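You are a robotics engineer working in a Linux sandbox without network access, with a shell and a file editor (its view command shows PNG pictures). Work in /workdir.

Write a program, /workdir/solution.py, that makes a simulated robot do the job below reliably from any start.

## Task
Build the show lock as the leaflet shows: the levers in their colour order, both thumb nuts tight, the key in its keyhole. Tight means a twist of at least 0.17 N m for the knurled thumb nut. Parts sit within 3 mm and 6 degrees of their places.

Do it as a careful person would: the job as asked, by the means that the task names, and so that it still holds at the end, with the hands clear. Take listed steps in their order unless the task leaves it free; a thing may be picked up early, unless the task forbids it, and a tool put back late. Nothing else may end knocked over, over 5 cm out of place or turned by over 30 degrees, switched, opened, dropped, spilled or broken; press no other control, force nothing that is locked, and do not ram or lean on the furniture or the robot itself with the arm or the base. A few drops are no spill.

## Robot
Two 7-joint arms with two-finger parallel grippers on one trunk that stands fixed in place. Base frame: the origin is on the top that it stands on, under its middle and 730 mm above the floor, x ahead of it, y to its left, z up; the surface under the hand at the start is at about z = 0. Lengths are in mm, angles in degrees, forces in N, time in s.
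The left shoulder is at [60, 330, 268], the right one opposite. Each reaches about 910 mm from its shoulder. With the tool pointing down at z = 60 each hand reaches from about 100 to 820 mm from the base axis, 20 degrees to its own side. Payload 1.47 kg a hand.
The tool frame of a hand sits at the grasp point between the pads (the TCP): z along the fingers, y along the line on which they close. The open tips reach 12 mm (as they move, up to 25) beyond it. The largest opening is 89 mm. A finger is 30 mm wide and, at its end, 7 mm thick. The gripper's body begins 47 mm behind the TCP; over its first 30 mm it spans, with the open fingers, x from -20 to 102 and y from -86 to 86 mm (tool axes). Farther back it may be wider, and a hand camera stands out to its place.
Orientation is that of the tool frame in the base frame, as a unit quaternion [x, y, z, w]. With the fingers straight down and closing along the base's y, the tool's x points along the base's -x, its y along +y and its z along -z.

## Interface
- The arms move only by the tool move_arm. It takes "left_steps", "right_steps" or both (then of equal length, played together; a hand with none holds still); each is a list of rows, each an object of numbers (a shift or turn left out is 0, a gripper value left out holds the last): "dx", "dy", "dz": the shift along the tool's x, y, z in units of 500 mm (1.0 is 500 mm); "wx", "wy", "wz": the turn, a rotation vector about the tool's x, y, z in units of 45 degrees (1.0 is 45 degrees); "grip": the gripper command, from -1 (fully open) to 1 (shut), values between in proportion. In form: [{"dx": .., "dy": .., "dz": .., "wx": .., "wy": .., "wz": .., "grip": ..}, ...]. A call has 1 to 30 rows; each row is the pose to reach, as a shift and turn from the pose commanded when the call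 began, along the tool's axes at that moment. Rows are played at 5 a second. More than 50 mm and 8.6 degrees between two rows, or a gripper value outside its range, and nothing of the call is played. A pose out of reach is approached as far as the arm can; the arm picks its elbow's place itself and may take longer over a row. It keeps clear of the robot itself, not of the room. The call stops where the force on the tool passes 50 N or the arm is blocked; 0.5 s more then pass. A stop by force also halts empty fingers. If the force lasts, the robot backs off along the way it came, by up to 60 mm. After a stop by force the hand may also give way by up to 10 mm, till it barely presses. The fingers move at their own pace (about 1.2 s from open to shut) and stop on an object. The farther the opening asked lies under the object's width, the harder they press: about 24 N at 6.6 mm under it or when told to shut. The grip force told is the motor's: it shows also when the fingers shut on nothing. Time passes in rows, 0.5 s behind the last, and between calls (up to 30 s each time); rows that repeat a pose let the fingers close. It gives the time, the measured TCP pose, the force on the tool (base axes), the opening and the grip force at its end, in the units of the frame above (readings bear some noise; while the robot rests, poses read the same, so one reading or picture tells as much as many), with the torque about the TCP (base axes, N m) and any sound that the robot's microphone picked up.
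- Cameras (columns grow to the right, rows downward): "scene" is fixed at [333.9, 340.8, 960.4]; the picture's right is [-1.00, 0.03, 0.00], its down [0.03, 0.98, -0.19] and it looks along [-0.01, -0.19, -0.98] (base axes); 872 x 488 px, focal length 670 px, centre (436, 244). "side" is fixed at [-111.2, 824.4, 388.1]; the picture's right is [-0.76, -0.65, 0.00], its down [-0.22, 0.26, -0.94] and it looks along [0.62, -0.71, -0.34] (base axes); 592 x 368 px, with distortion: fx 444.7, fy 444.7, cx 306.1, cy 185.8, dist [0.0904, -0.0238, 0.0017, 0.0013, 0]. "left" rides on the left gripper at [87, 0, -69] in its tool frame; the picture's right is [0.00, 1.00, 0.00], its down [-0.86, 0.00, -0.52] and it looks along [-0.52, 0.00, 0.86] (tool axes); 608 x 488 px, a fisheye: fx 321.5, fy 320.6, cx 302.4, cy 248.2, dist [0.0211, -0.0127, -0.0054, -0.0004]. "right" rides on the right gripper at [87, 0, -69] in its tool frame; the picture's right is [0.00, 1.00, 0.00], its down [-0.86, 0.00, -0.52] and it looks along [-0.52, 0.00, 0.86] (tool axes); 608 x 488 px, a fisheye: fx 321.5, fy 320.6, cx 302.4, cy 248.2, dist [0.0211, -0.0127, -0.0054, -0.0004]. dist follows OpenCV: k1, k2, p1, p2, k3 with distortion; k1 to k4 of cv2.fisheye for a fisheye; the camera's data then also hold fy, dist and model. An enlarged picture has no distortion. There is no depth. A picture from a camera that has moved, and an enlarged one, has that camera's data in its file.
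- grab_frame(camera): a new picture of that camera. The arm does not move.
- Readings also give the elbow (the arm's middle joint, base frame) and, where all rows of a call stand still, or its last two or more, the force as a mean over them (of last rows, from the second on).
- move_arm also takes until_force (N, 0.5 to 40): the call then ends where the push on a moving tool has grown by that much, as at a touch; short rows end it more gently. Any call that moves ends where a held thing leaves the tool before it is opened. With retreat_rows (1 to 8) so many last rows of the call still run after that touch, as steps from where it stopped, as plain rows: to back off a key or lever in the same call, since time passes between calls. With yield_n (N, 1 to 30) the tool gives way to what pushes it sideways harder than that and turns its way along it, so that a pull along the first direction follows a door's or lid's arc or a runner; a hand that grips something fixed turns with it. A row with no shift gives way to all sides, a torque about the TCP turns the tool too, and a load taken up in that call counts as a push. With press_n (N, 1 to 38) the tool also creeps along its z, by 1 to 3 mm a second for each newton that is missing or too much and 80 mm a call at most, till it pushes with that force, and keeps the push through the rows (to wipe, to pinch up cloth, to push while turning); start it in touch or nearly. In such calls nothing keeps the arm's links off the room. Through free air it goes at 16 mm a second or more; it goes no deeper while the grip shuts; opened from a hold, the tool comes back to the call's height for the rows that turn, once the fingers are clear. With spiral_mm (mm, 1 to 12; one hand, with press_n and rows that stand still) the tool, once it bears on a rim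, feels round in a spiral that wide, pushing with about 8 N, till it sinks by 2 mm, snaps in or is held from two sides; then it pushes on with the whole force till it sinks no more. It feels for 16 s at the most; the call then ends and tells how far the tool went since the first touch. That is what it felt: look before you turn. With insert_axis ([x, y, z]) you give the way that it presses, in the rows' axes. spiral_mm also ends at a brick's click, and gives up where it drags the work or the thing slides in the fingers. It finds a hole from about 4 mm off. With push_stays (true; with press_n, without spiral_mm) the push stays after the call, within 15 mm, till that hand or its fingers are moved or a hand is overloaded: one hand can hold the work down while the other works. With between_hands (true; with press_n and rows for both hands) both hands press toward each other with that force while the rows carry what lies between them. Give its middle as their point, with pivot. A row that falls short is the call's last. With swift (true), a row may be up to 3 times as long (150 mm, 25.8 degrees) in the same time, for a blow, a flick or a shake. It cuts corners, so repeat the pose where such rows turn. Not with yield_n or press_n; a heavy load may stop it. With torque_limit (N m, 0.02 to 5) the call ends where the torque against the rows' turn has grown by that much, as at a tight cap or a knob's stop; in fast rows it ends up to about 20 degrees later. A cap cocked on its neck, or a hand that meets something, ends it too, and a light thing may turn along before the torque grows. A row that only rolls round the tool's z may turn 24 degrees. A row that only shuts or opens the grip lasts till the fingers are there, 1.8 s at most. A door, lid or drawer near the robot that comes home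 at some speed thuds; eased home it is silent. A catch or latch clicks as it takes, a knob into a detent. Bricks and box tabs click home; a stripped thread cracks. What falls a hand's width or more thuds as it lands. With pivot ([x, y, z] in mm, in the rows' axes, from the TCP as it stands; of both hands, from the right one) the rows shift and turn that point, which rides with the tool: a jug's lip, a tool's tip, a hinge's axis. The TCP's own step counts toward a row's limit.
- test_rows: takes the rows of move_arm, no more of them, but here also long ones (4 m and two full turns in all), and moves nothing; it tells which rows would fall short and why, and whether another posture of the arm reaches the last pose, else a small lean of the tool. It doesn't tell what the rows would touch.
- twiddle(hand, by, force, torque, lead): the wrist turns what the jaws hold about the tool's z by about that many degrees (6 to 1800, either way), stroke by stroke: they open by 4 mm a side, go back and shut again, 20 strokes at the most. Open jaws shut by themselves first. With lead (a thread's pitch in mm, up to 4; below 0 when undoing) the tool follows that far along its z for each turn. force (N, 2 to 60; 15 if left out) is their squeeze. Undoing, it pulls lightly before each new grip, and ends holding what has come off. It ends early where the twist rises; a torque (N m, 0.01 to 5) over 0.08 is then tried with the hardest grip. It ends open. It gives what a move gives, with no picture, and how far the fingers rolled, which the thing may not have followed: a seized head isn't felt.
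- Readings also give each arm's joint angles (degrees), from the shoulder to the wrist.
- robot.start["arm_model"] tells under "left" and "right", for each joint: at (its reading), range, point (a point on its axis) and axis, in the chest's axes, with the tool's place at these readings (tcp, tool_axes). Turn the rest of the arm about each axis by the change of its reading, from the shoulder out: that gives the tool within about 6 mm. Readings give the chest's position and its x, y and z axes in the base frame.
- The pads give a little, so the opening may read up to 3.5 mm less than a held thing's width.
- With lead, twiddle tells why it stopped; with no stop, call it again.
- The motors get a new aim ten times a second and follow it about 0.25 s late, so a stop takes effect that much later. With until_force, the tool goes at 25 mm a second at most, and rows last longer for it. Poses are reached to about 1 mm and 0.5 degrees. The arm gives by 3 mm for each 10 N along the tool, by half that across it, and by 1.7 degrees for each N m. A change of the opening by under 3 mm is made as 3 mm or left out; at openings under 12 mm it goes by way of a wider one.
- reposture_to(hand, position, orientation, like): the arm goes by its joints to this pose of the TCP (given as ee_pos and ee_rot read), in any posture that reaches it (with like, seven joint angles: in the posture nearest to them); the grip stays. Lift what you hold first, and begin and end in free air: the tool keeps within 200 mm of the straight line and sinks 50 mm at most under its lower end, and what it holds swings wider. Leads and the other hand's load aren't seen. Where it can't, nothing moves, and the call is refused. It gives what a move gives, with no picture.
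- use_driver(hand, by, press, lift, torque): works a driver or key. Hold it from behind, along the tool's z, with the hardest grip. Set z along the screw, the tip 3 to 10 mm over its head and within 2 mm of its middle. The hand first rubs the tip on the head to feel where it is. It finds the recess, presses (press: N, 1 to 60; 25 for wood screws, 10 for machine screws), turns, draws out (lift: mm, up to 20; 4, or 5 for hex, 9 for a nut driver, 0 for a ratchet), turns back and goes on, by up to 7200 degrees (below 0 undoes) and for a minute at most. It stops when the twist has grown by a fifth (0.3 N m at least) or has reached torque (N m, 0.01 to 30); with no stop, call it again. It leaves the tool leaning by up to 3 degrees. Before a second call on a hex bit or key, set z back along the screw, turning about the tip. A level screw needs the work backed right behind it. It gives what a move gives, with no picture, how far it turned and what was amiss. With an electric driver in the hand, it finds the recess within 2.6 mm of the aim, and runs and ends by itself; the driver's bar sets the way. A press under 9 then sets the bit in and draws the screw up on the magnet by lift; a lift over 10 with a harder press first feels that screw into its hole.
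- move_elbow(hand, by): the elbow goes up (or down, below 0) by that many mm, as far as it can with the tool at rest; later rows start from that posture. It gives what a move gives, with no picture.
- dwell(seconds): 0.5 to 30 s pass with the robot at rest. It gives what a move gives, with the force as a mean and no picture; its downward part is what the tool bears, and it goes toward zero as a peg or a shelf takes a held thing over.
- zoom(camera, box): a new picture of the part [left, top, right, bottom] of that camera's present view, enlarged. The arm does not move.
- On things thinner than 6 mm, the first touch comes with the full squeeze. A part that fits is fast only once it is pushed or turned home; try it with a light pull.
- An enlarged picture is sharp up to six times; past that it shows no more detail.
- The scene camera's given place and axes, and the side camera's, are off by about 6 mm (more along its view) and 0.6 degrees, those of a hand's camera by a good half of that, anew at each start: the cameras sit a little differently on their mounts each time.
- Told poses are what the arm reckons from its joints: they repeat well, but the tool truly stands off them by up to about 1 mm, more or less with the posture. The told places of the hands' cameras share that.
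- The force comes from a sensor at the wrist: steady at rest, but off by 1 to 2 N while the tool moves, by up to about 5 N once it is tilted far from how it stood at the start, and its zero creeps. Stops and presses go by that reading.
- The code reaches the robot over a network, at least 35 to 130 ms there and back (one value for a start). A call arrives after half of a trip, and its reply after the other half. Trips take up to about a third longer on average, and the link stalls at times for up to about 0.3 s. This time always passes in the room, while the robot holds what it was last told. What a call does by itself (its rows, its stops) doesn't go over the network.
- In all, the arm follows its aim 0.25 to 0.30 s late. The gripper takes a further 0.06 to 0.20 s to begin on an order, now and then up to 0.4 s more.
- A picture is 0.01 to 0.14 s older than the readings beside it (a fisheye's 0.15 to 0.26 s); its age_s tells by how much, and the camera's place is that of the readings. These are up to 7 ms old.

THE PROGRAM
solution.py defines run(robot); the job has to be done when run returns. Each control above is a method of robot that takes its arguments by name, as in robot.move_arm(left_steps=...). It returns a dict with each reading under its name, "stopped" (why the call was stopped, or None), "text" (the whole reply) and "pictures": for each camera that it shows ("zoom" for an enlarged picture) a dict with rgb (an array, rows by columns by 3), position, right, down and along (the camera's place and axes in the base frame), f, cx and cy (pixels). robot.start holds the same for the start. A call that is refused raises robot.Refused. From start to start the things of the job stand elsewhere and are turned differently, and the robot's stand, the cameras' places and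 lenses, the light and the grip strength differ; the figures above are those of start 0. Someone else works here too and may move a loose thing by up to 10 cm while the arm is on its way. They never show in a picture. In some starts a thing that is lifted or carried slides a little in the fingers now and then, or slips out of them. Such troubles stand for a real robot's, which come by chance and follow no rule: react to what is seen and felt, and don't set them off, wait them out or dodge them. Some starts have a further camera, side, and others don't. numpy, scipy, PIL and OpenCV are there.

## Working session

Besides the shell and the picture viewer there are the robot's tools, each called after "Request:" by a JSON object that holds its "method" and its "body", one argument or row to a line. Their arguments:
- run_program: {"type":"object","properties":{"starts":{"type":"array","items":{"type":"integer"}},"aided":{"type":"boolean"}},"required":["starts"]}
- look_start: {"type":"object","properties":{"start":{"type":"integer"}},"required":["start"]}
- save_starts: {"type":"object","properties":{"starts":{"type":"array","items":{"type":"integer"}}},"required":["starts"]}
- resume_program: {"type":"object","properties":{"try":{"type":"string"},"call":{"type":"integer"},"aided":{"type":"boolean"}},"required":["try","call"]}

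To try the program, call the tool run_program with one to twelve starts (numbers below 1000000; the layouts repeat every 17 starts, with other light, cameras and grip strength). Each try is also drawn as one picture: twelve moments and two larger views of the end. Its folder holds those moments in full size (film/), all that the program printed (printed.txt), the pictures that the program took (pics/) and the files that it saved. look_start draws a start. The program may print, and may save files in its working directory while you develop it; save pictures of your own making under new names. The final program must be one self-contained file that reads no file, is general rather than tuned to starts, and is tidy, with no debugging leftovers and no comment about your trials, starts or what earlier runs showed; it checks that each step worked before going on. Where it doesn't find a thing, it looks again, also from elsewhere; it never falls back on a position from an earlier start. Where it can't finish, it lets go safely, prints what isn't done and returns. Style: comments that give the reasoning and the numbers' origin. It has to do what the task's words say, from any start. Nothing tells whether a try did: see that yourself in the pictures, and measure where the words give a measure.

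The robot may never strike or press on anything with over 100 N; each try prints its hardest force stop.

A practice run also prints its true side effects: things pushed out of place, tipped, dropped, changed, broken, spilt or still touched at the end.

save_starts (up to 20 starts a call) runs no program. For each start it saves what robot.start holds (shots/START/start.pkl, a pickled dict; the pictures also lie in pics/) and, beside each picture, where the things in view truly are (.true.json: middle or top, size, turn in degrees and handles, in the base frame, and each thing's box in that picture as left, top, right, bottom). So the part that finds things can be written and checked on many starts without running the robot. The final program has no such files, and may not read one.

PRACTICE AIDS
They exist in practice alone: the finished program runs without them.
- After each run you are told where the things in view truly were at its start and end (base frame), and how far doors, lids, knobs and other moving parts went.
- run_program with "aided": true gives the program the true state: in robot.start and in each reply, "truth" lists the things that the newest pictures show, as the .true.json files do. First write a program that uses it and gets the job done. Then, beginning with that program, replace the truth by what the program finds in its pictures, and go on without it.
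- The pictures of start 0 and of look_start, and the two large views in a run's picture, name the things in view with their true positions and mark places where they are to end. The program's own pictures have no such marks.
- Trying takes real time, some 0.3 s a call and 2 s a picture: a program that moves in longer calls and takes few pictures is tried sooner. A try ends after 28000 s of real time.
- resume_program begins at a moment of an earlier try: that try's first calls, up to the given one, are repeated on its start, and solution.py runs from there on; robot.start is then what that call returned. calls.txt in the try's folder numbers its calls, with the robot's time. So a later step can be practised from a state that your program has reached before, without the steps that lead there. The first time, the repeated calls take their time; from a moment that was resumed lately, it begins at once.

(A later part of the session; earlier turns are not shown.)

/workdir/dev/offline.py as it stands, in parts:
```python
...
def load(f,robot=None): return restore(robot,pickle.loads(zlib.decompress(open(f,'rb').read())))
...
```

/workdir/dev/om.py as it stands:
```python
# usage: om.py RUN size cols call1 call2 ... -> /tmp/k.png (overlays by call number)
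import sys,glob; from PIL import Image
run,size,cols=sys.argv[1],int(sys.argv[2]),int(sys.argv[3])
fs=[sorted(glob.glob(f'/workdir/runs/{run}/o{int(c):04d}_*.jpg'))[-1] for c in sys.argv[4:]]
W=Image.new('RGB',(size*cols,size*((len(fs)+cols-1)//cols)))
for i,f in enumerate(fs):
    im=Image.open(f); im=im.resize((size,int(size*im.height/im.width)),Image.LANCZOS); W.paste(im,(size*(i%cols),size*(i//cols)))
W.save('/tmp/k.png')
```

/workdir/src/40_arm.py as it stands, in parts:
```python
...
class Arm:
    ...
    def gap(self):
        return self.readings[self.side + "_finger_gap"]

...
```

```bash
cd /workdir; for s in 11 13 16 2 3 4 5 0; do cat runs/016_start$s/probe.txt | sed 's/999/  -/g' | cut -c1-100; done; python3 - <<'EOF'
import pickle
t=pickle.load(open('/workdir/runs/016_start11/texts.pkl','rb'))
for a in t:
    if a[:2] in ((0,35),(180,-45)): print(a)
EOF
```

```text
('left', 33, 33, 55) [-23.8, -21.5, -7.7, 126.2, -3.1, 75.1, 2.9] [-1.0, -16.5, -20.5, 115.9, -5.8, 
phi     -65   -55   -45   -35   -25   -15     0    15    25    35    42
 -150   72b   80b   86b  106b  125b  142b  180j  260b    -j    -j    -j
 -120   88b   94b   98b  100b  108b  134b  180j  215b  212j  199j  176j
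  -90  104b  116b  126b  135b  141b  169b  180j  160j  150b  146b  143b
  -60  165b  165b  164b  181j  204j  200j  180j  140b  116j  105b  103b
  -30    -j    -j    -j    -j    -j  267b  180j  115b   99b   95b   92b
    0    -j    -j    -j    -j    -j  291j  180j  108j   88j   84b   81b
   30    -j    -j    -j    -j    -j  260b  180j  114b   95j   89b   86b
   60  171b  170b  168b  190b  210b  215b  180j  134b  118j  101b   99b
   90  132b  136b  142b  146b  150b  169j  180j  170b  141b  135b  129b
  120   94b   99b  101b  106b  118b  139j  190b  200j  201j  181j  163b
  150   80b   86b   98j  105b  125b  138j  210b    -j    -j    -j    -j
  180   69b   75b   81b  104b  128b  152b  196b  291j    -j    -j    -j
('left', -47, 33, 55) [53.2, -21.4, -5.2, 126.3, -2.0, 75.1, 2.0] [-6.6, -16.0, -15.9, 116.0, -4.3, 
phi     -65   -55   -45   -35   -25   -15     0    15    25    35    42
 -150   75b   82b   86b   98b  114b  128b  180j  259b    -j    -j    -j
 -120   90b   94b   98b  103b  113b  134b  180j  200j  212b  199j  160b
  -90  129b  134b  139b  143b  145b  169b  180j  160j  150b  129b  124b
  -60  168b  166b  163b  186j  204j  199j  180j  130j   99b   96b   94b
  -30    -j    -j    -j    -j    -j  266b  180j  115b   88b   84b   80b
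    0    -j    -j    -j    -j    -j  291j  180j  108j   88j   80b   76b
   30    -j    -j    -j    -j    -j  267b  180j  110j   95j   90b   88b
   60  160b  160b  159b  190b  210b  215b  180j  134b  118j  100b   98b
   90    -b  111b  120b  129b  150b  169j  180j  170b  145b  143b  140b
  120   92b   87b   91b   96b  109j  140j  190b  199j  200j  186j  161b
  150   65b   74b   79b   99b  125b  138j  209b    -j    -j    -j    -j
  180   64b   70b   76b  109b  148b  149b  220b    -b    -b    -b    -j
('left', 33, 88, 55) [-31.7, -21.0, -1.2, 126.1, -0.4, 75.0, 0.3] [6.0, -17.4, -26.5, 115.9, -7.7, 8
phi     -65   -55   -45   -35   -25   -15     0    15    25    35    42
 -150   60    74b   94b  111b  129b  144b  180j  219j    -j    -j    -j
 -120   96b  106b  112b  118b  121b  135b  180j  209j  206j  195j  188b
  -90  133b  139b  144b  150b  160b  165b  179j  170b  166b  162b  159b
  -60  186b  185b  184b  193b  198j  198j  180j  140b  129b  125b  123b
  -30    -j    -j    -b    -j    -j  218j  180j  120b  102j   99b   95b
    0    -j    -j    -j    -j    -j    -j  180j  110j   95j   72b   69b
   30    -j    -j    -j    -j    -j  219j  180j  119b  100j   85b   81b
   60  191b  190b  186b  190b  200j  200j  179j  135b  125b  118b  114b
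   90  148b  151b  156b  168b  166b  170b  180j  165b  160b  153b  146b
  120  110b  117b  121b  129b  128b  150b  188b  198j  198j  190b  183b
  150   79b   87b   94b  111b  128b  142j  198j    -b    -j    -j    -j
  180   60    70b   90b  120b  160b  159b  209b    -b    -b    -b    -b
('right', -55, 33, 55) [-54.0, -11.9, -0.9, 96.1, -0.1, 95.8, 0.4] [35.3, -15.7, 13.0, 120.9, 3.4, 7
phi     -65   -55   -45   -35   -25   -15     0    15    25    35    42
 -150   80b   85b   89b   96b  112b  131b  170o  206o    -o    -o    -o
 -120   93b   96b   99b  103b  114b  134o  170o  149o  153b  156b  158b
  -90    -s  175s  140b  143b  145o  162o  170o  141b  135b  127b  121b
  -60    -s    -s  190s  180o  202o  203o  170o  106b   99b   96b   94b
  -30    -o    -o    -o    -o    -o    -o  170o   98b   87b   84b   81b
    0    -o    -o    -o    -o    -o    -o  170o   99o   85b   81b   79b
   30    -o    -b    -o    -o    -o  206b  170o  115o   95b   92b   90b
   60  160b  160b  159b  156b  154b  149o  170o  134o  114b  102b  100b
   90    -b    -b  120b  127b  135b  141b  170o  164o  145b  144b  140b
  120  170b  119b   93b   96b  101b  114b  170o  203o  200o  180o  180o
  150   70b   75b   80b   99b  119b  137b  170o    -o    -o    -o    -o
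  180   67b   74b   78b   96b  120b  144b    -o    -o    -o    -o    -o
('right', -55, 33, 110) [-78.1, -13.5, -26.0, 96.0, -6.3, 96.1, 6.0] [22.6, -17.0, 23.9, 120.9, 7.0,
phi     -65   -55   -45   -35   -25   -15     0    15    25    35    42
 -150   75b   81b   86b   96b  112b  130b  150b  166o    -o    -o    -o
 -120   89b   94b   96b  102b  114b  124b  138b  148b  151b  155b  156b
  -90  280s  174s  139b  142b  144b  154o  145b  140b  134b  125b  119b
  -60    -s    -s  196o  195o  200o  190o  130o  105b   97b   94b   91b
  -30    -o    -o    -o    -o    -o    -o  132o   96b   85b   81b   77b
    0    -b    -o    -o    -o    -o    -o  130o   93b   82b   79b   76b
   30    -o  219b  209b  206o    -o  168o  130o   97b   94b   90b   87b
   60  157b  158b  156b  155b  152b  148b  138b  124b  114b  101b   98b
   90    -b    -b  119b  126b  134b  140b  144b  154o  145b  142b  140b
  120  170b  124b   90b   94b  100b  112b  130o  190o  200o  180o  190o
  150   64b   71b   76b   98b  119b  136b  158b    -o    -o    -o    -o
  180   60    70b   75b   96b  120b  144b  175b    -o    -o    -o    -o
('right', -55, 33, 10) [-4.4, -12.0, -4.8, 96.2, -0.8, 95.7, 1.1] [16.3, -17.9, 29.2, 120.8, 9.0, 75
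phi     -65   -55   -45   -35   -25   -15     0    15    25    35    42
 -150   75b   82b   86b   96b  113b  130b  152o  226o    -o    -o    -o
 -120   90b   94b   97b  103b  114b  124b  152o  199o  202o  160b  170b
  -90    -s  175s  139b  143b  145b  145b  152o  161o  135o  127b  120b
  -60    -s    -s  187s  157b  151b  142b  152o  130o   98o   95b   91b
  -30    -b    -b    -o  230o  205o  184o  151o  106o   86b   91o   79b
    0    -b    -b    -o    -o    -o  222o  152o   94b   83b   79b   76b
   30    -o    -o    -b    -o    -o  226o  152o   98b   94b   90b   88b
   60  159b  159b  180b  160o  210b  199o  152o  124b  113b  101b   97b
   90    -b    -b  119b  127b  139b  161o  152o  145b  145b  143b  140b
  120  170b  121b   91b   94b  101o  131o  152o  144b  151b  157b  167s
  150   64b   72b   77b   98o  119b  138b  157o  184o  202o  216o  230o
  180   64b   70b   75b   96b  120b  144b  175b  224o    -o    -o    -o
('right', -20, 33, 55) [-34.4, -12.5, -17.2, 96.2, -3.6, 95.9, 3.7] [30.1, -16.1, 17.5, 120.9, 4.9, 
phi     -65   -55   -45   -35   -25   -15     0    15    25    35    42
 -150    -s    -s    -s  102b  120b  134b  154o  220o    -o    -o    -o
 -120    -s    -s    -s    -s    -s  124b  154o  195o  204o  163o  165b
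  -90    -s    -s    -s    -s    -s  175o  184o  160o  145b  139b  135b
  -60    -o    -o    -s    -s    -s  186o  159o  126o  106b  104b  101b
  -30    -o    -o    -o    -o    -o  210o  157o  107o   96b   92b   90b
    0    -o    -o    -o    -o    -o  220o  157o  105o   89b   85b   82b
   30    -o    -o    -o    -o    -o  220o  156o  107o   99b   95b    -s
   60  169b  167b  166b  164b  202o  195o  156o  124b    -s    -s    -s
   90  130b  125b  132b  140b  145b  159o  155o  150o    -s    -s    -s
  120   91b   97b  100b  104b  111b  126o  155o  170o    -s    -s    -s
  150   77b   84b   89b  104b  122b  140b  159o  207o  257o    -o    -o
  180   71b   76b   81b  101b  125b  149b  180b  220o    -o    -o    -o
('right', -90, 33, 55) [-28.6, -13.0, -21.9, 96.1, -4.8, 96.0, 4.8] [37.4, -15.8, 11.0, 121.2, 3.1, 
phi     -65   -55   -45   -35   -25   -15     0    15    25    35    42
 -150  252b  244b  236b   99b  119b  137b  164o    -o    -o    -o    -o
 -120   81b   85b   87b   95b  105b  131o  164o  140o    -o    -o    -o
  -90  123b  126b  130b  134b  135o  161o  164o  138o  138o    -b    -b
  -60  158b  156b  152b  150b  201o  203o  164o  120b    -b    -b    -b
  -30    -o    -o    -o    -o    -o    -o  289b    -b    -b    -b    -b
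    0    -o    -o    -o    -o    -o    -o    -j  286j  230b  257b  275b
   30    -o    -o    -o    -o    -o  189o  164o  110o   85b   81b  234b
   60  160b  157b  153b  149o  150o  139o  164o  131o  105b   95b   89b
   90    -b    -b    -b    -b    -b  145o  164o  161o  135o  134b  131b
  120    -b    -b    -b    -b    -b  121o  164o  203o  202o  150o  151b
  150    -b    -b    -b    -b    -b  130b  164o    -o    -o    -o    -o
  180    -b    -b  275b  249b  120b  144b    -o    -o    -o    -o    -o
(0, 35, np.float64(84.0), "left hand would fall short: row 26, 27, 28 (row 26: the arm would meet the robot's body; short by 4.0 mm and 0.0 degrees; no clear posture reaches the last pose from here)")
(180, -45, np.float64(81.0), "left hand would fall short: row 27, 28 (row 27: the arm would meet the robot's body; short by 11.0 mm and 0.0 degrees; no clear posture reaches the last pose from here)")
```

```bash
cd /workdir
grep -v "^.*\] *\(  \|travel\|feel\|settle\)" runs/015_start1/log.txt | cut -c1-170 | sed -n '3,95p'
```

```text
[146s c99] plan === latch bar (233.5,412.9,-0.1 y-0.2 l0.0) right cost 5.1 pick [ 74. 768.  37.  16.   0.  30.  -0.] RELAY w27.9
[170s c113] look_at_held latch bar change [-0.03 -0.48  0.04 -0.21  0.08  0.04] gap 28.0
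[172s c114] install TROUBLE the part has slipped out of the fingers
[172s c114] PRINT Another attempt is needed: the part has slipped out of the fingers.
[177s c117] recover done
[181s c122] fallen? latch bar [238. 409.  12.] True 0.94 (228.9,405.3,-0.4 y11.4 l2.8)
[187s c132] confirm latch bar False None
[194s c137] fallen? latch bar [237. 409.  12.] True 0.99 (228.7,405.9,-2.9 y12.0 l1.2)
[204s c147] confirm latch bar False None
[216s c157] fallen? latch bar [205. 310.  12.] True 0.43 (261.4,270.7,55.0 y164.5 l83.9)
[216s c157] fallen? latch bar [205. 310.  12.] False 0.43 (256.6,272.7,65.0 y165.5 l87.0)
[216s c158] fallen? latch bar [336. 337.  12.] True 0.42 (324.8,337.2,70.9 y-15.4 l86.6)
[216s c158] fallen? latch bar [336. 337.  12.] False 0.46 (301.1,338.1,69.8 y165.0 l21.3)
[293s c165] fallen? latch bar [235. 408.  12.] True 0.95 (229.2,406.1,-1.4 y12.0 l0.7)
[300s c169] confirm latch bar True (229.3,406.0,0.0 y12.0 l0.0)
[300s c169] find latch bar (229.3,406.0,0.0 y12.0 l0.0)
[306s c175] plan === latch bar (229.3,406.0,0.0 y12.0 l0.0) right cost 5.1 pick [ 74. 768.  37.  28.  -0.  30.   0.] RELAY w27.9
[334s c190] look_at_held latch bar change [ 0.33 -0.13  0.05 -0.39  0.11 -0.15] gap 28.0
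[338s c192] free_place (240.0,180.0,0.0 y-90.0 l0.0)(240.0,180.0,0.0 y-90.0 l0.0)
[354s c202] plan === latch bar (240.0,180.0,0.0 y-90.0 l0.0) right cost 6.5 pick [ 69. 503.  33.  21.  -0. -25.  -0.] place [ 78. 638.  55. -93.]
[377s c217] look_at_held latch bar change [ 0.16  0.21  0.02 -0.24 -0.21 -0.29] gap 14.1
[388s c221] look_at_held latch bar change [ 0.78 -0.01 -0.3   0.06 -2.4  -0.4 ] gap 14.1
[392s c226] look_at_held latch bar change [-0.08 -0.05  0.07  0.07  0.02 -0.09] gap 14.1
[421s c243] inspect >>> latch bar [0.3 1.2] [-0.2  0.3  0.1  0.1 -0.3 -1.1]
[436s c253] plan === bolt (345.1,471.9,-0.7 y1.3 l0.2) left cost 3.5 pick [ 24. 346.  26. -23.  -0.  -0.  -0.] RELAY w21.6
[456s c264] look_at_held bolt change [ 0.17 -0.23  0.2   0.01 -0.15  0.14] gap 22.1
[459s c266] free_place (280.0,160.0,0.2 y-150.1 l0.5)(280.1,160.0,0.3 y-150.1 l0.9)
[486s c276] plan === bolt (280.1,160.0,0.3 y-150.1 l0.9) right cost 5.5 pick [ 68. 507.  31.  52.  -1.   0.   0.] place [ 76. 669.  54.  -2.]
[508s c287] look_at_held bolt change [-0.6  -0.25  0.3   0.25 -0.17  0.05] gap 38.1
[516s c291] look_at_held bolt change [ 0.16 -0.04  0.2  -0.21 -0.32 -0.25] gap 38.1
[521s c296] look_at_held bolt change [-0.06 -0.2  -0.47  0.12  0.03  0.28] gap 38.1
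[531s c305] look_at_held bolt change [ 0.   -0.11  0.13  0.06 -0.07  0.08] gap 38.1
[542s c313] inspect >>> bolt [0.7 0.6] [ 0.6 -0.3 -0.2  0.4 -0.1 -0.4]
[542s c315] plan === sleeve (245.7,-12.3,-0.2 y129.0 l0.2) right cost 9.1 pick [ 60. 365.  38. -21.  -0.  -0.  -0.] place [ 71. 696.  61.   3.]
[559s c327] look_at_held sleeve change [-0.48 -0.35  0.1  -0.07  0.09 -0.57] gap 14.7
[569s c331] look_at_held sleeve change [0.03 0.16 0.43 0.03 0.03 0.3 ] gap 14.7
[574s c336] look_at_held sleeve change [-0.02 -0.59 -0.16  0.01  0.08 -0.94] gap 14.7
[584s c345] inspect >>> sleeve [0.2 0.3] [-0.1 -0.1 -0.1  0.1 -0.   0.2]
[584s c347] plan === follower (109.8,139.1,0.1 y15.1 l0.2) right cost 0.0 pick [ 84. 472.  51.  11.   0.  -0.   0.] place [ 67. 650.  73.  -2.]
[599s c357] install TROUBLE the fingers do not hold the follower as they should
[599s c357] PRINT Another attempt is needed: the fingers do not hold the follower as they should.
[606s c360] recover done
[606s c362] plan === follower (109.1,139.4,0.3 y14.9 l0.1) right cost 0.1 pick [ 84. 472.  51.  -9.   0.  -0.   0.] place [ 67. 650.  73. -22.]
[615s c371] fallen? follower [117. 227.  19.] True 0.89 (106.4,239.2,12.8 y22.4 l98.9)
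[615s c379] confirm follower False None
[623s c384] fallen? follower [114. 226.  19.] True 0.91 (105.8,239.2,11.8 y22.5 l99.4)
[623s c392] confirm follower False None
[666s c410] fallen? follower [119. 225.  19.] True 0.69 (104.8,240.7,5.1 y23.6 l98.2)
[666s c410] fallen? follower [119. 225.  19.] False 0.70 (105.0,240.6,5.6 y23.6 l98.2)
[682s c415] confirm follower True (106.3,238.9,12.1 y22.6 l99.6)
[682s c415] find follower (106.3,238.9,12.1 y22.6 l99.6)
[698s c421] plan === follower (106.3,238.9,12.1 y22.6 l99.6) right cost 8.2 pick [  83.  542.   26. -137.   -0.   -0.   -0.] RELAY w13.6
[719s c432] look_at_held follower change [-0.36  0.11 -0.02  0.11  0.34  0.35] gap 14.1
[722s c458] free_place (257.3,175.4,2.2 y-157.1 l19.3)(260.0,180.0,0.0 y-155.5 l0.0)
[738s c462] PRINT Another attempt is needed: the part has slipped out of the fingers.
[744s c465] recover done
[757s c474] fallen? follower [229. 167.  19.] True 0.93 (239.7,175.1,10.1 y132.9 l89.6)
[770s c481] confirm follower True (239.7,174.8,9.5 y133.8 l90.0)
[770s c481] find follower (239.7,174.8,9.5 y133.8 l90.0)
[781s c485] plan === follower (239.7,174.8,9.5 y133.8 l90.0) left cost 8.3 pick [-50. 237.  26. -86.   0.  -0.   0.] RELAY w13.6
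[802s c498] look_at_held follower change [ 0.44 -0.34 -0.15  0.03 -0.24 -0.14] gap 14.1
[805s c499] install TROUBLE the part has slipped out of the fingers
[805s c499] PRINT Another attempt is needed: the part has slipped out of the fingers.
[810s c502] recover done
[815s c507] fallen? follower [242. 139.  19.] True 0.91 (226.6,144.7,10.2 y64.0 l89.6)
[822s c511] confirm follower True (226.6,144.9,9.5 y67.4 l90.0)
[822s c511] find follower (226.6,144.9,9.5 y67.4 l90.0)
[822s c513] plan === follower (226.6,144.9,9.5 y67.4 l90.0) left cost 3.1 pick [-45. 281.  26.  22.   0.  -0.  -0.] RELAY w13.6
[838s c523] look_at_held follower change [-0.03 -0.62  0.03 -0.04  0.2  -0.12] gap 13.6
[842s c525] free_place (238.0,136.4,1.7 y64.0 l15.0)(240.0,140.0,0.0 y63.9 l0.0)
[860s c533] plan === follower (240.0,140.0,0.0 y63.9 l0.0) left cost 0.2 pick [-47. 262.  51. -70.   0.   0.  -0.] place [-14. 261.  73.  -2.]
[884s c545] look_at_held follower change [ 0.43 -0.92  0.01 -0.84  0.06  0.06] gap 13.6
[894s c549] look_at_held follower change [ 4.3   0.31  1.12  0.96 -2.71 -2.14] gap 13.6
[894s c549] install TROUBLE the follower has slid too far in the fingers
[894s c549] PRINT Another attempt is needed: the follower has slid too far in the fingers.
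[897s c551] free_place (300.0,200.0,0.0 y150.0 l0.0)(300.0,200.0,0.0 y150.0 l0.0)
[909s c556] recover done
[909s c558] plan === follower (300.0,200.0,0.0 y150.0 l0.0) left cost 0.0 pick [-28. 273.  51.  -2.  -0.   0.   0.] place [-14. 261.  73.  -2.]
[921s c568] look_at_held follower change [ 0.31 -1.01  0.15 -1.24 -0.37  0.72] gap 14.1
[928s c572] look_at_held follower change [-0.1  -0.51 -0.61 -0.53  0.28 -0.72] gap 13.6
[932s c577] look_at_held follower change [-0.15  0.19  0.22 -0.22  0.63  0.23] gap 13.6
[940s c584] inspect >>> follower [0.5 0.1] [ 0.4 -0.1  0.3 -0.  -0.1 -0. ]
[940s c586] plan === red lever (473.4,362.5,18.0 y-6.6 l0.0) left cost 13.9 pick [  4. 441.  42. 170.  -0.   0.   0.] place [ -6. 193.  50.  -9.]
[961s c598] look_at_held red lever change [ 0.24  0.67  0.12  0.13  0.13 -0.22] gap 30.1
[977s c603] look_at_held red lever change [ 0.12 -0.62  0.51  0.04 -0.   -0.12] gap 30.1
[981s c608] look_at_held red lever change [ 0.11 -0.21  0.14 -0.08 -0.06  0.05] gap 30.1
[988s c613] install TROUBLE the fingers do not hold the red lever as they should
[988s c613] PRINT Another attempt is needed: the fingers do not hold the red lever as they should.
[994s c616] recover done
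[1044s c640] fallen? red lever [278. 299.  20.] True 0.91 (278.0,300.4,26.3 y172.8 l6.3)
[1051s c644] confirm red lever True (278.0,300.5,25.9 y173.2 l1.6)
[1051s c644] find red lever (278.0,300.5,25.9 y173.2 l1.6)
[1058s c647] plan === red lever (278.0,300.5,25.9 y173.2 l1.6) right cost 16.9 pick [ 73. 663.  51. 100.   2.   0.  -0.] place [ 73. 669.  51.  91.]
```

```bash
cd /workdir; sed -n '/c598\]/,/c657\]/p' runs/015_start1/log.txt | grep -v "test:" | cut -c1-230 | head -50; grep "inspect >>>" runs/015_start{4,0,2,5,10}/log.txt | grep lever | awk '{print $1,$5,$6,$7,$8,$9,$10}' | sed 's/runs.015_//; s/log.txt[^ ]*//' | paste - - - - - | sed 's/lever//g'
```

```text
[961s c598]   fit LEVER 0.89 (473.0,362.8,18.2 y-6.4 l0.2)
[961s c598] look_at_held red lever change [ 0.24  0.67  0.12  0.13  0.13 -0.22] gap 30.1
[976s c601] travel left [ -5. 193. 145. -10.] J [ 58. -84. -49. 169. -48.  91.  35.] elbow [-59. 595. 333.]
[977s c603]   fit LEVER 0.87 (279.3,304.8,120.7 y164.9 l0.2)
[977s c603] look_at_held red lever change [ 0.12 -0.62  0.51  0.04 -0.   -0.12] gap 30.1
[977s c604]   fit CASE 0.94 (277.7,305.9,-0.4 y164.7 l0.0)
[980s c606] feel left 0.15 off [ 0.3   0.36  0.14  0.01  0.25 -0.03] F [1.0, 1.4, -0.3]
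[981s c608]   fit LEVER 0.91 (277.9,304.2,49.3 y164.7 l0.3)
[981s c608] look_at_held red lever change [ 0.11 -0.21  0.14 -0.08 -0.06  0.05] gap 30.1
[981s c609]   fit CASE 0.97 (277.9,305.9,-0.4 y164.7 l0.1)
[981s c609] settle [ 0.54  0.4   0.22  0.08  0.19 -0.02]
[984s c610]    move_arm {'until_force': 4} | stopped in row 9 (left hand): TOUCH line, as far along as the tool got [251.9, 311.3, 61.7] F [1.5, 0.9, 0.0] M [-0.17, 0.21, 0.0] gap 22.1
[984s c610] feel left 10.12 off [-0.6   0.06 10.13  0.   -0.   -0.  ] F [1.5, 0.9, 0.0]
[985s c611]    move_arm {'until_force': 4} | stopped in row 2 (left hand): TOUCH line, as far along as the tool got [251.8, 311.3, 61.7] F [1.4, 1.1, 0.2] M [-0.17, 0.18, -0.01] gap 22.1
[985s c611] feel left 10.12 off [ 0.19 -0.06 10.12  0.   -0.   -0.  ] F [1.4, 1.1, 0.2]
[988s c613] install TROUBLE the fingers do not hold the red lever as they should
[988s c613] PRINT Another attempt is needed: the fingers do not hold the red lever as they should.
[994s c616] recover done
[998s c618] travel left [ -7. 219. 199. -45.] J [  53. -102.  -47.  168.  -47.   90.   -8.] elbow [-88. 587. 242.]
[1005s c622] travel left [ -7. 220. 200.  45.] J [ 44. -72. -16. 170. -36.  78.  83.] elbow [-117.  524.  408.]
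[1016s c627] travel left [  -7.  220.  199. -130.] J [ 82. -96. -57. 148. -44. 109. -76.] elbow [ 63. 628. 263.]
[1030s c632] travel left [ -7. 221. 200. 130.] J [ 24. -37.  -4. 152. -14.  81. 148.] elbow [-60. 388. 534.]
[1043s c637] travel left [   7.  243.  278. -125.] J [ 79. -96. -51. 132. -35. 114. -66.] elbow [ 45. 627. 271.]
[1044s c640] fallen? red lever [278. 299.  20.] True 0.91 (278.0,300.4,26.3 y172.8 l6.3)
[1050s c642] travel left [  -9.  215.  131. -128.] J [ 77. -98. -62. 163. -60. 104. -75.] elbow [ 39. 627. 253.]
[1051s c644]   fit LEVERw 0.81 (278.0,300.5,25.9 y173.2 l1.6)
[1051s c644] confirm red lever True (278.0,300.5,25.9 y173.2 l1.6)
[1051s c644] find red lever (278.0,300.5,25.9 y173.2 l1.6)
[1058s c645] travel left [  55.  399.  331. -128.] J [ 59. -80. -48. 109. -62. 124. -73.] elbow [-50. 592. 356.]
[1058s c647] plan === red lever (278.0,300.5,25.9 y173.2 l1.6) right cost 16.9 pick [ 73. 663.  51. 100.   2.   0.  -0.] place [ 73. 669.  51.  91.]
[1070s c650] travel right [ 73. 664. 167. 100.] J [ 51.  52.  42.  60. -32.  80. -86.] elbow [ 193. -110.  419.]
[1072s c652]   fit LEVER 0.93 (276.9,300.3,26.1 y173.0 l1.5)
[1076s c655]    move_arm {'until_force': 4.0} | stopped in row 10 (right hand): TOUCH line, as far along as the tool got [250.0, 305.9, 67.9] F [1.2, -0.8, 1.1] M [0.1, 0.1, 0.0] gap 34.7
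[1076s c655] feel left 10.43 off [-0.61 -1.24 10.42 -0.08 -0.33  0.36] F [1.2, -0.8, 1.1]
[1076s c655] install TROUBLE the fingers met something above the red lever
[1076s c655] PRINT Another attempt is needed: the fingers met something above the red lever.
[1081s c657] recover done
start4/ red  [0.4 0.1] [0.2 0.3	start4/ blue  [1.2 4.4] [ 0.2	start4/ gold  [0.7 0.5] [-0.1 -0.6	start4/ green  [0.9 0.3] [ 0.1	start4/ purple  [0.2 0.2] [-0.1 -0.2
start0/ red  [0.3 0.5] [-0.2 -0.2	start0/ blue  [0.5 0.3] [-0. -0.5	start0/ gold  [0.4 0.1] [ 0.2	start0/ green  [0.4 0.4] [-0.2 -0.1	start0/ purple  [0.5 0.5] [ 0.4
start2/ red  [0.1 0.4] [-0. -0.1	start2/ blue  [0.2 0.3] [-0.1 0.1	start2/ gold  [0.5 0.5] [ 0.2	start2/ green  [0.2 0.3] [ 0.1	start2/ purple  [0.3 0.4] [-0.2 0.2
start5/ red  [0.5 0.2] [ 0.5	start5/ blue  [0.2 0.2] [-0.1 0.2	start5/ gold  [0.2 0.1] [ 0.2	start5/ green  [0.2 0.4] [-0.2 0.2	start5/ purple  [0.6 0.7] [ 0.5
start10/ red  [0.6 0.5] [ 0.6	start10/ blue  [0.4 1.4] [-0.2 0.4	start10/ gold  [0.6 0.2] [ 0.2	start10/ green  [0.2 0.4] [-0. -0.1	start10/ purple  [0.2 0.2] [-0. 0.1
```

```bash
cd /workdir; grep -v "^.*\] *\(  \|travel\|feel\|settle\)" runs/015_start6/log.txt | cut -c1-170 | sed -n '3,26p'; echo; grep -v "^.*\] *\(  \|travel\|feel\|settle\)" runs/015_start12/log.txt | cut -c1-170 | sed -n '/=== bolt/,/no arm/p' | grep -v "look_at_held \(sle\|fol\)"; ls runs/015_start12/o03[6-9]* runs/015_start6/o03*
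```

```text
[166s c106] plan === latch bar (199.6,316.7,-0.2 y-11.8 l0.2) right cost 1.8 pick [ 75. 659.  34.   4.   0.  -0.  -0.] RELAY w27.9
[189s c117] look_at_held latch bar change [ 0.19 -0.54  0.01 -0.14 -0.42  0.12] gap 28.1
[192s c119] free_place (160.0,200.0,0.0 y0.0 l0.0)(160.0,200.0,0.0 y0.0 l0.0)
[216s c135] plan === latch bar (160.0,200.0,0.0 y0.0 l0.0) right cost 1.0 pick [ 75. 544.  34.  15.  -0.  -0.  -0.] RELAY w27.9
[238s c147] look_at_held latch bar change [ 0.02 -0.95 -0.09  0.02 -0.15  0.08] gap 28.1
[241s c149] free_place (160.0,200.0,0.0 y0.0 l0.0)(160.0,200.0,0.0 y0.0 l0.0)
[264s c165] plan === latch bar (160.0,200.0,0.0 y0.0 l0.0) right cost 1.0 pick [ 75. 544.  34.  15.  -0.  -0.  -0.] RELAY w27.9
[285s c176] look_at_held latch bar change [ 0.33 -0.71  0.   -0.2  -0.26 -0.1 ] gap 28.1
[288s c178] free_place (160.0,200.0,0.0 y0.0 l0.0)(160.0,200.0,0.0 y0.0 l0.0)
[312s c194] plan === latch bar (160.0,200.0,0.0 y0.0 l0.0) right cost 1.0 pick [ 75. 544.  34.  15.  -0.  -0.  -0.] RELAY w27.9
[333s c206] look_at_held latch bar change [ 0.29 -0.69 -0.03  0.06 -0.35 -0.01] gap 28.1
[336s c208] free_place (160.0,200.0,0.0 y0.0 l0.0)(160.0,200.0,0.0 y0.0 l0.0)
[360s c224] plan === latch bar (160.0,200.0,0.0 y0.0 l0.0) right cost 1.0 pick [ 75. 544.  34.  15.  -0.  -0.  -0.] RELAY w27.9
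[382s c237] look_at_held latch bar change [ 0.35 -0.81 -0.04 -0.11 -0.17  0.12] gap 28.1
[386s c239] free_place (160.0,200.0,0.0 y0.0 l0.0)(160.0,200.0,0.0 y0.0 l0.0)
[409s c255] plan === latch bar (160.0,200.0,0.0 y0.0 l0.0) right cost 1.0 pick [ 75. 544.  34.  15.  -0.  -0.  -0.] RELAY w27.9
[430s c266] look_at_held latch bar change [ 0.28 -0.75 -0.03 -0.17 -0.16  0.02] gap 28.1
[433s c268] free_place (160.0,200.0,0.0 y0.0 l0.0)(160.0,200.0,0.0 y0.0 l0.0)
[435s c269] PRINT Another attempt is needed: the part has slipped out of the fingers.
[437s c271] recover done
[443s c278] fallen? latch bar [161. 226.  12.] True 0.91 (151.7,214.9,7.5 y13.4 l97.7)
[443s c286] confirm latch bar False None
[458s c300] fallen? latch bar [296. 235.  12.] True 0.48 (264.6,159.9,77.4 y86.6 l95.8)
[458s c300] fallen? latch bar [296. 235.  12.] False 0.49 (277.2,166.0,62.1 y-94.2 l21.1)

[288s c200] plan === bolt (192.4,315.0,-0.1 y3.0 l0.1) right cost 4.5 pick [  75.  669.   31. -162.   -0.    0.    0.] place [ 72. 524.  54.  13.]
[306s c211] look_at_held bolt change [ 0.39  0.31  0.07 -0.09 -0.11  0.41] gap 38.1
[320s c216] look_at_held TROUBLE the bolt is not in the fingers as it should be
[320s c216] PRINT Another attempt is needed: the bolt is not in the fingers as it should be.
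[323s c218] free_place (199.9,80.0,0.0 y180.0 l0.0)(200.1,80.0,0.3 y-180.0 l0.9)
[335s c223] recover done
[335s c225] plan === bolt (200.1,80.0,0.3 y-180.0 l0.9) right cost 0.1 pick [ 76. 422.  31.  14.  -1.  -0.  -0.] place [ 72. 524.  54.  13.]
[354s c239] look_at_held bolt change [-0.3  -0.08  0.33  0.34 -0.46  0.03] gap 38.1
[362s c243] look_at_held bolt change [ 0.04 -0.25  0.38 -0.01 -0.27  0.01] gap 38.1
[366s c248] look_at_held bolt change [ 0.03 -0.21 -0.14 -0.12 -0.24 -0.13] gap 38.1
[373s c254] look_at_held bolt change [ 0.07 -0.19 -0.06 -0.14 -0.33 -0.17] gap 38.1
[381s c262] look_at_held bolt change [-0.09 -0.12 -0.09 -0.13  0.4   0.07] gap 38.1
[388s c269] look_at_held bolt change [ 0.05 -0.03 -0.33 -0.07 -0.21 -0.1 ] gap 38.1
[400s c278] inspect >>> bolt [0.4 0.3] [ 0.2  0.3 -0.2  0.3 -0.1 -0. ]
[400s c280] plan === sleeve (249.4,-21.5,-0.2 y60.3 l0.2) right cost 0.4 pick [ 59. 362.  38. -89.  -0.  -0.  -0.] place [ 67. 565.  61.  18.]
[443s c307] inspect >>> sleeve [0.4 0.3] [-0.3 -0.2 -0.2  0.1 -0.  -0.3]
[443s c314] plan === follower (71.3,128.0,-0.0 y96.0 l0.2) right cost 0.4 pick [ 89. 458.  51. -93.  -0.  -0.  -0.] place [ 61. 535.  73.  14.]
[488s c345] inspect >>> follower [0.8 0.2] [-0.7 -0.4  0.3  0.   0.  -0.2]
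[496s c349] plan === red lever (478.2,265.9,18.1 y-0.1 l0.0) left cost 9.1 pick [ -8. 450.  42.   8.   0.   0.  -0.] place [ -40.  251.   50. -144.]
[514s c360] look_at_held red lever change [-0.44 -0.15 -0.01  0.39 -0.15  0.68] gap 30.0
[518s c361] install TROUBLE the part has slipped out of the fingers
[518s c361] PRINT Another attempt is needed: the part has slipped out of the fingers.
[520s c363] recover done
[532s c372] fallen? red lever [482. 251.  20.] True 0.72 (477.4,249.0,15.1 y5.5 l162.7)
[532s c372] fallen? red lever [482. 251.  20.] False 0.81 (477.4,249.8,12.6 y5.5 l17.1)
[572s c379] confirm red lever True (477.5,249.6,13.9 y5.0 l23.1)
[572s c379] find red lever (477.5,249.6,13.9 y5.0 l23.1)
[572s c380] plan TROUBLE no arm can get at the red lever
runs/015_start12/o0360_LEVER.jpg
runs/015_start12/o0372_fallen0.jpg
runs/015_start12/o0372_fallen1.jpg
runs/015_start12/o0379_LEVERw.jpg
runs/015_start6/o0300_fallen0.jpg
runs/015_start6/o0300_fallen1.jpg
runs/015_start6/o0309_fallen1.jpg
runs/015_start6/o0313_LATCHw.jpg
```

```bash
cd /workdir; sed -n '/c119\]/,/c135\]/p' runs/015_start6/log.txt | cut -c1-200 | head -24; python3 dev/om.py 015_start12 420 3 216 372 379
```

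```text
[192s c119] free_place (160.0,200.0,0.0 y0.0 l0.0)(160.0,200.0,0.0 y0.0 l0.0)
[195s c120] travel right [ 75. 542. 150.  15.] J [ 75.  18.  -0. 107.   1.  54. -16.] elbow [  96. -194.  531.]
[200s c122] feel left 1.31 off [-0.84  0.16  1.32  0.18  0.07 -0.14] F [0.0, -0.3, 2.4]
[204s c125]   test: right hand would fall short: row 9, 10, 11, 12, 13, 14, 15, 16, 17, 18, 19, 20, 21, 22, 23, 24, 25, 26, 27, 28
[204s c126]   test: right hand would fall short: row 8, 9, 10, 11, 12, 13, 14, 15, 16, 17, 18, 19, 20, 21, 22, 23, 24, 25, 26, 27,
[215s c128] travel right [-25. 401. 331.  15.] J [ 24. -21. -41. 115. -14.  82.  -2.] elbow [  12. -390.  556.]
[215s c129]   test: left hand would fall short: row 25, 26, 27, 28, 29, 30 (row 25: the arm would meet the robot's body; short by 
[216s c130] travel left [ 55. 400. 330. 130.] J [-30. -17. -21. 116.  -6.  80. 136.] elbow [ 19. 328. 563.]
[216s c133]   test: right hand would fall short: row 24, 25, 26, 30 (row 24: the arm would meet the other arm; short by 13.0 mm an
[216s c134]   test: right hand would fall short: row 21, 22, 23, 24, 25, 26, 27, 28, 29, 30 (row 21: the arm would meet the other 
[216s c135] plan === latch bar (160.0,200.0,0.0 y0.0 l0.0) right cost 1.0 pick [ 75. 544.  34.  15.  -0.  -0.  -0.] RELAY w27.9
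```

View /tmp/k.png

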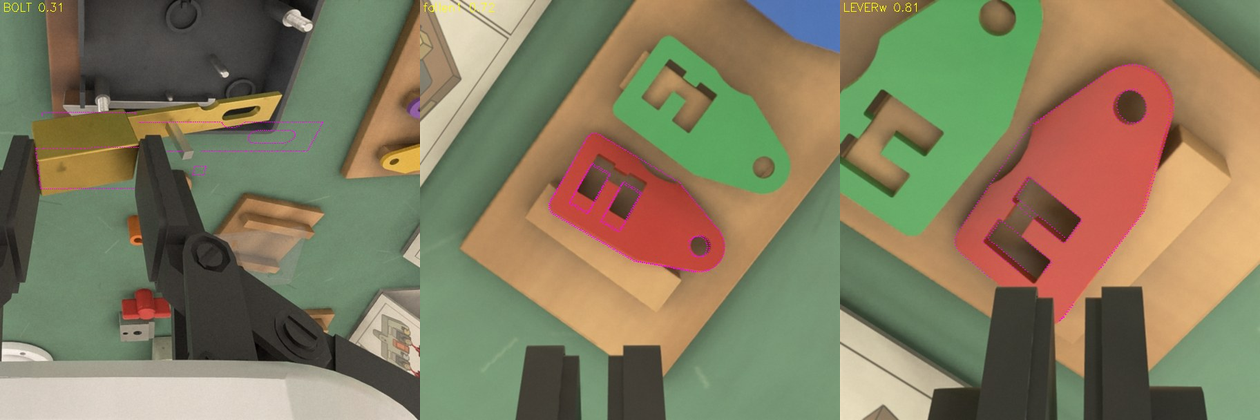

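```bash
cd /workdir; sed -n '111,121p' runs/015_start9/calls.txt | cut -c1-260; grep -v "^.*\] *\(  \|travel\|feel\|settle\)" runs/015_start8/log.txt | cut -c1-170 | sed -n '3,18p';  grep -v "^.*\] *\(  \|travel\|feel\|settle\)" runs/015_start2/log.txt | cut -c1-170 | sed -n '3,9p'; grep -B6 -A3 "PRINT.*short" runs/015_start5/log.txt | cut -c1-200
```

```text
111 155.4 s move_arm
112 161.2 s move_arm
113 162.3 s dwell
114 162.3 s zoom
115 162.5 s test_rows
116 164.7 s move_arm
117 166.3 s dwell
118 167.1 s move_arm
119 168.7 s dwell
120 169.5 s move_arm
121 171.1 s dwell
[140s c93] look_at_held latch bar change [ 0.04 -0.27  0.29 -0.28  0.14 -0.31] gap 13.9
[149s c97] look_at_held latch bar change [-0.36 -0.35  0.54  0.    0.24 -0.09] gap 13.9
[154s c102] look_at_held latch bar change [ 0.06  0.03 -0.42  0.1  -0.04 -0.1 ] gap 13.9
[185s c121] inspect >>> latch bar [0.7 1.2] [-0.6  0.3  0.2  0.1 -0.  -1.2]
[185s c123] plan === bolt (232.7,252.2,-0.2 y-1.0 l0.0) left cost 2.2 pick [-20. 224.  31. 110.  -0.   0.   0.] place [-50. 337.  54.  50.]
[199s c133] look_at_held bolt change [ 0.38  0.17  0.11  0.18 -0.19  0.02] gap 38.0
[209s c137] look_at_held bolt change [ 0.03  0.06 -0.54 -0.18 -0.34 -0.2 ] gap 38.0
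[214s c142] look_at_held bolt change [-0.05 -0.   -0.43 -0.1  -0.08  0.05] gap 38.0
[216s c145] PRINT Another attempt is needed: the part has slipped out of the fingers.
[222s c148] recover done
[226s c153] fallen? bolt [275. 103.  12.] True 0.95 (278.2,111.4,22.4 y-89.7 l0.4)
[239s c160] confirm bolt True (278.1,111.5,21.7 y-89.8 l0.0)
[239s c160] find bolt (278.1,111.5,21.7 y-89.8 l0.0)
[241s c163] inspect >>> bolt [1.8 0.1] [-1.3  0.4 -1.3 -0.  -0.1  0.1]
[241s c165] plan === sleeve (127.9,118.3,-0.1 y13.8 l0.1) left cost 2.7 pick [-72. 219.  38.  -4.  -0.  -0.  -0.] place [ -46.  277.   61. -134.]
[261s c176] look_at_held sleeve change [-0.18  0.23  0.08 -0.04 -0.03  0.33] gap 14.8
[151s c96] plan === latch bar (170.4,409.6,-0.0 y40.9 l0.4) left cost 6.0 pick [ 37. 162.  29.   4.  -0. -15.  -0.] RELAY w13.4
[171s c106] install TROUBLE the fingers do not hold the latch bar as they should
[171s c106] PRINT Another attempt is needed: the fingers do not hold the latch bar as they should.
[178s c109] recover done
[183s c114] plan === latch bar (171.4,409.7,-0.1 y40.9 l0.4) right cost 7.2 pick [ 79. 768.  32.  52.   0.  30.  -0.] RELAY w27.9
[228s c140] fallen? latch bar [218. 360.  12.] True 0.93 (209.9,356.1,-6.0 y16.6 l3.8)
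[236s c144] confirm latch bar True (211.5,357.7,0.0 y17.2 l0.0)
[722s c497]   fit COVER 0.90 (314.3,161.3,46.6 y-89.9 l0.1)
[722s c497] inspect >>> cover [1.2 0.1] [-1.   0.5 -0.2 -0.1  0.1  0.1]
[728s c498] travel left [ 55. 401. 330. -55.] J [-18. -18. -31. 116.  -9.  80. -47.] elbow [  6. 341. 561.]
[728s c499]   test: right hand would fall short: row 26, 27, 28, 29, 30 (row 26: the arm would meet the other arm; short by 84.0 m
[728s c501] plan === nut (190.0,275.0,0.0 y0.5 l0.0) right cost 3.1 pick [ 78. 619.  30.  23.   0.  -0.   0.] place [ 68. 584.  81.   2.]
[738s c504] travel TROUBLE the right arm has fallen short of its goal
[738s c504] PRINT Another attempt is needed: the right arm has fallen short of its goal.
[740s c505] recover done
[743s c506] travel right [ 53. 370. 300.  26.] J [141. -59. -55. 122. -45.  98.  17.] elbow [ 270. -447.  443.]
[746s c507]    reposture_to {'hand': 'right', 'position': [284.8533268463016, -36.338190465845344, 300.0], 'orientation': [0.7740857007813537, 0.6330808225225596, -4.739907878638102e-17, 3.87650201451
```

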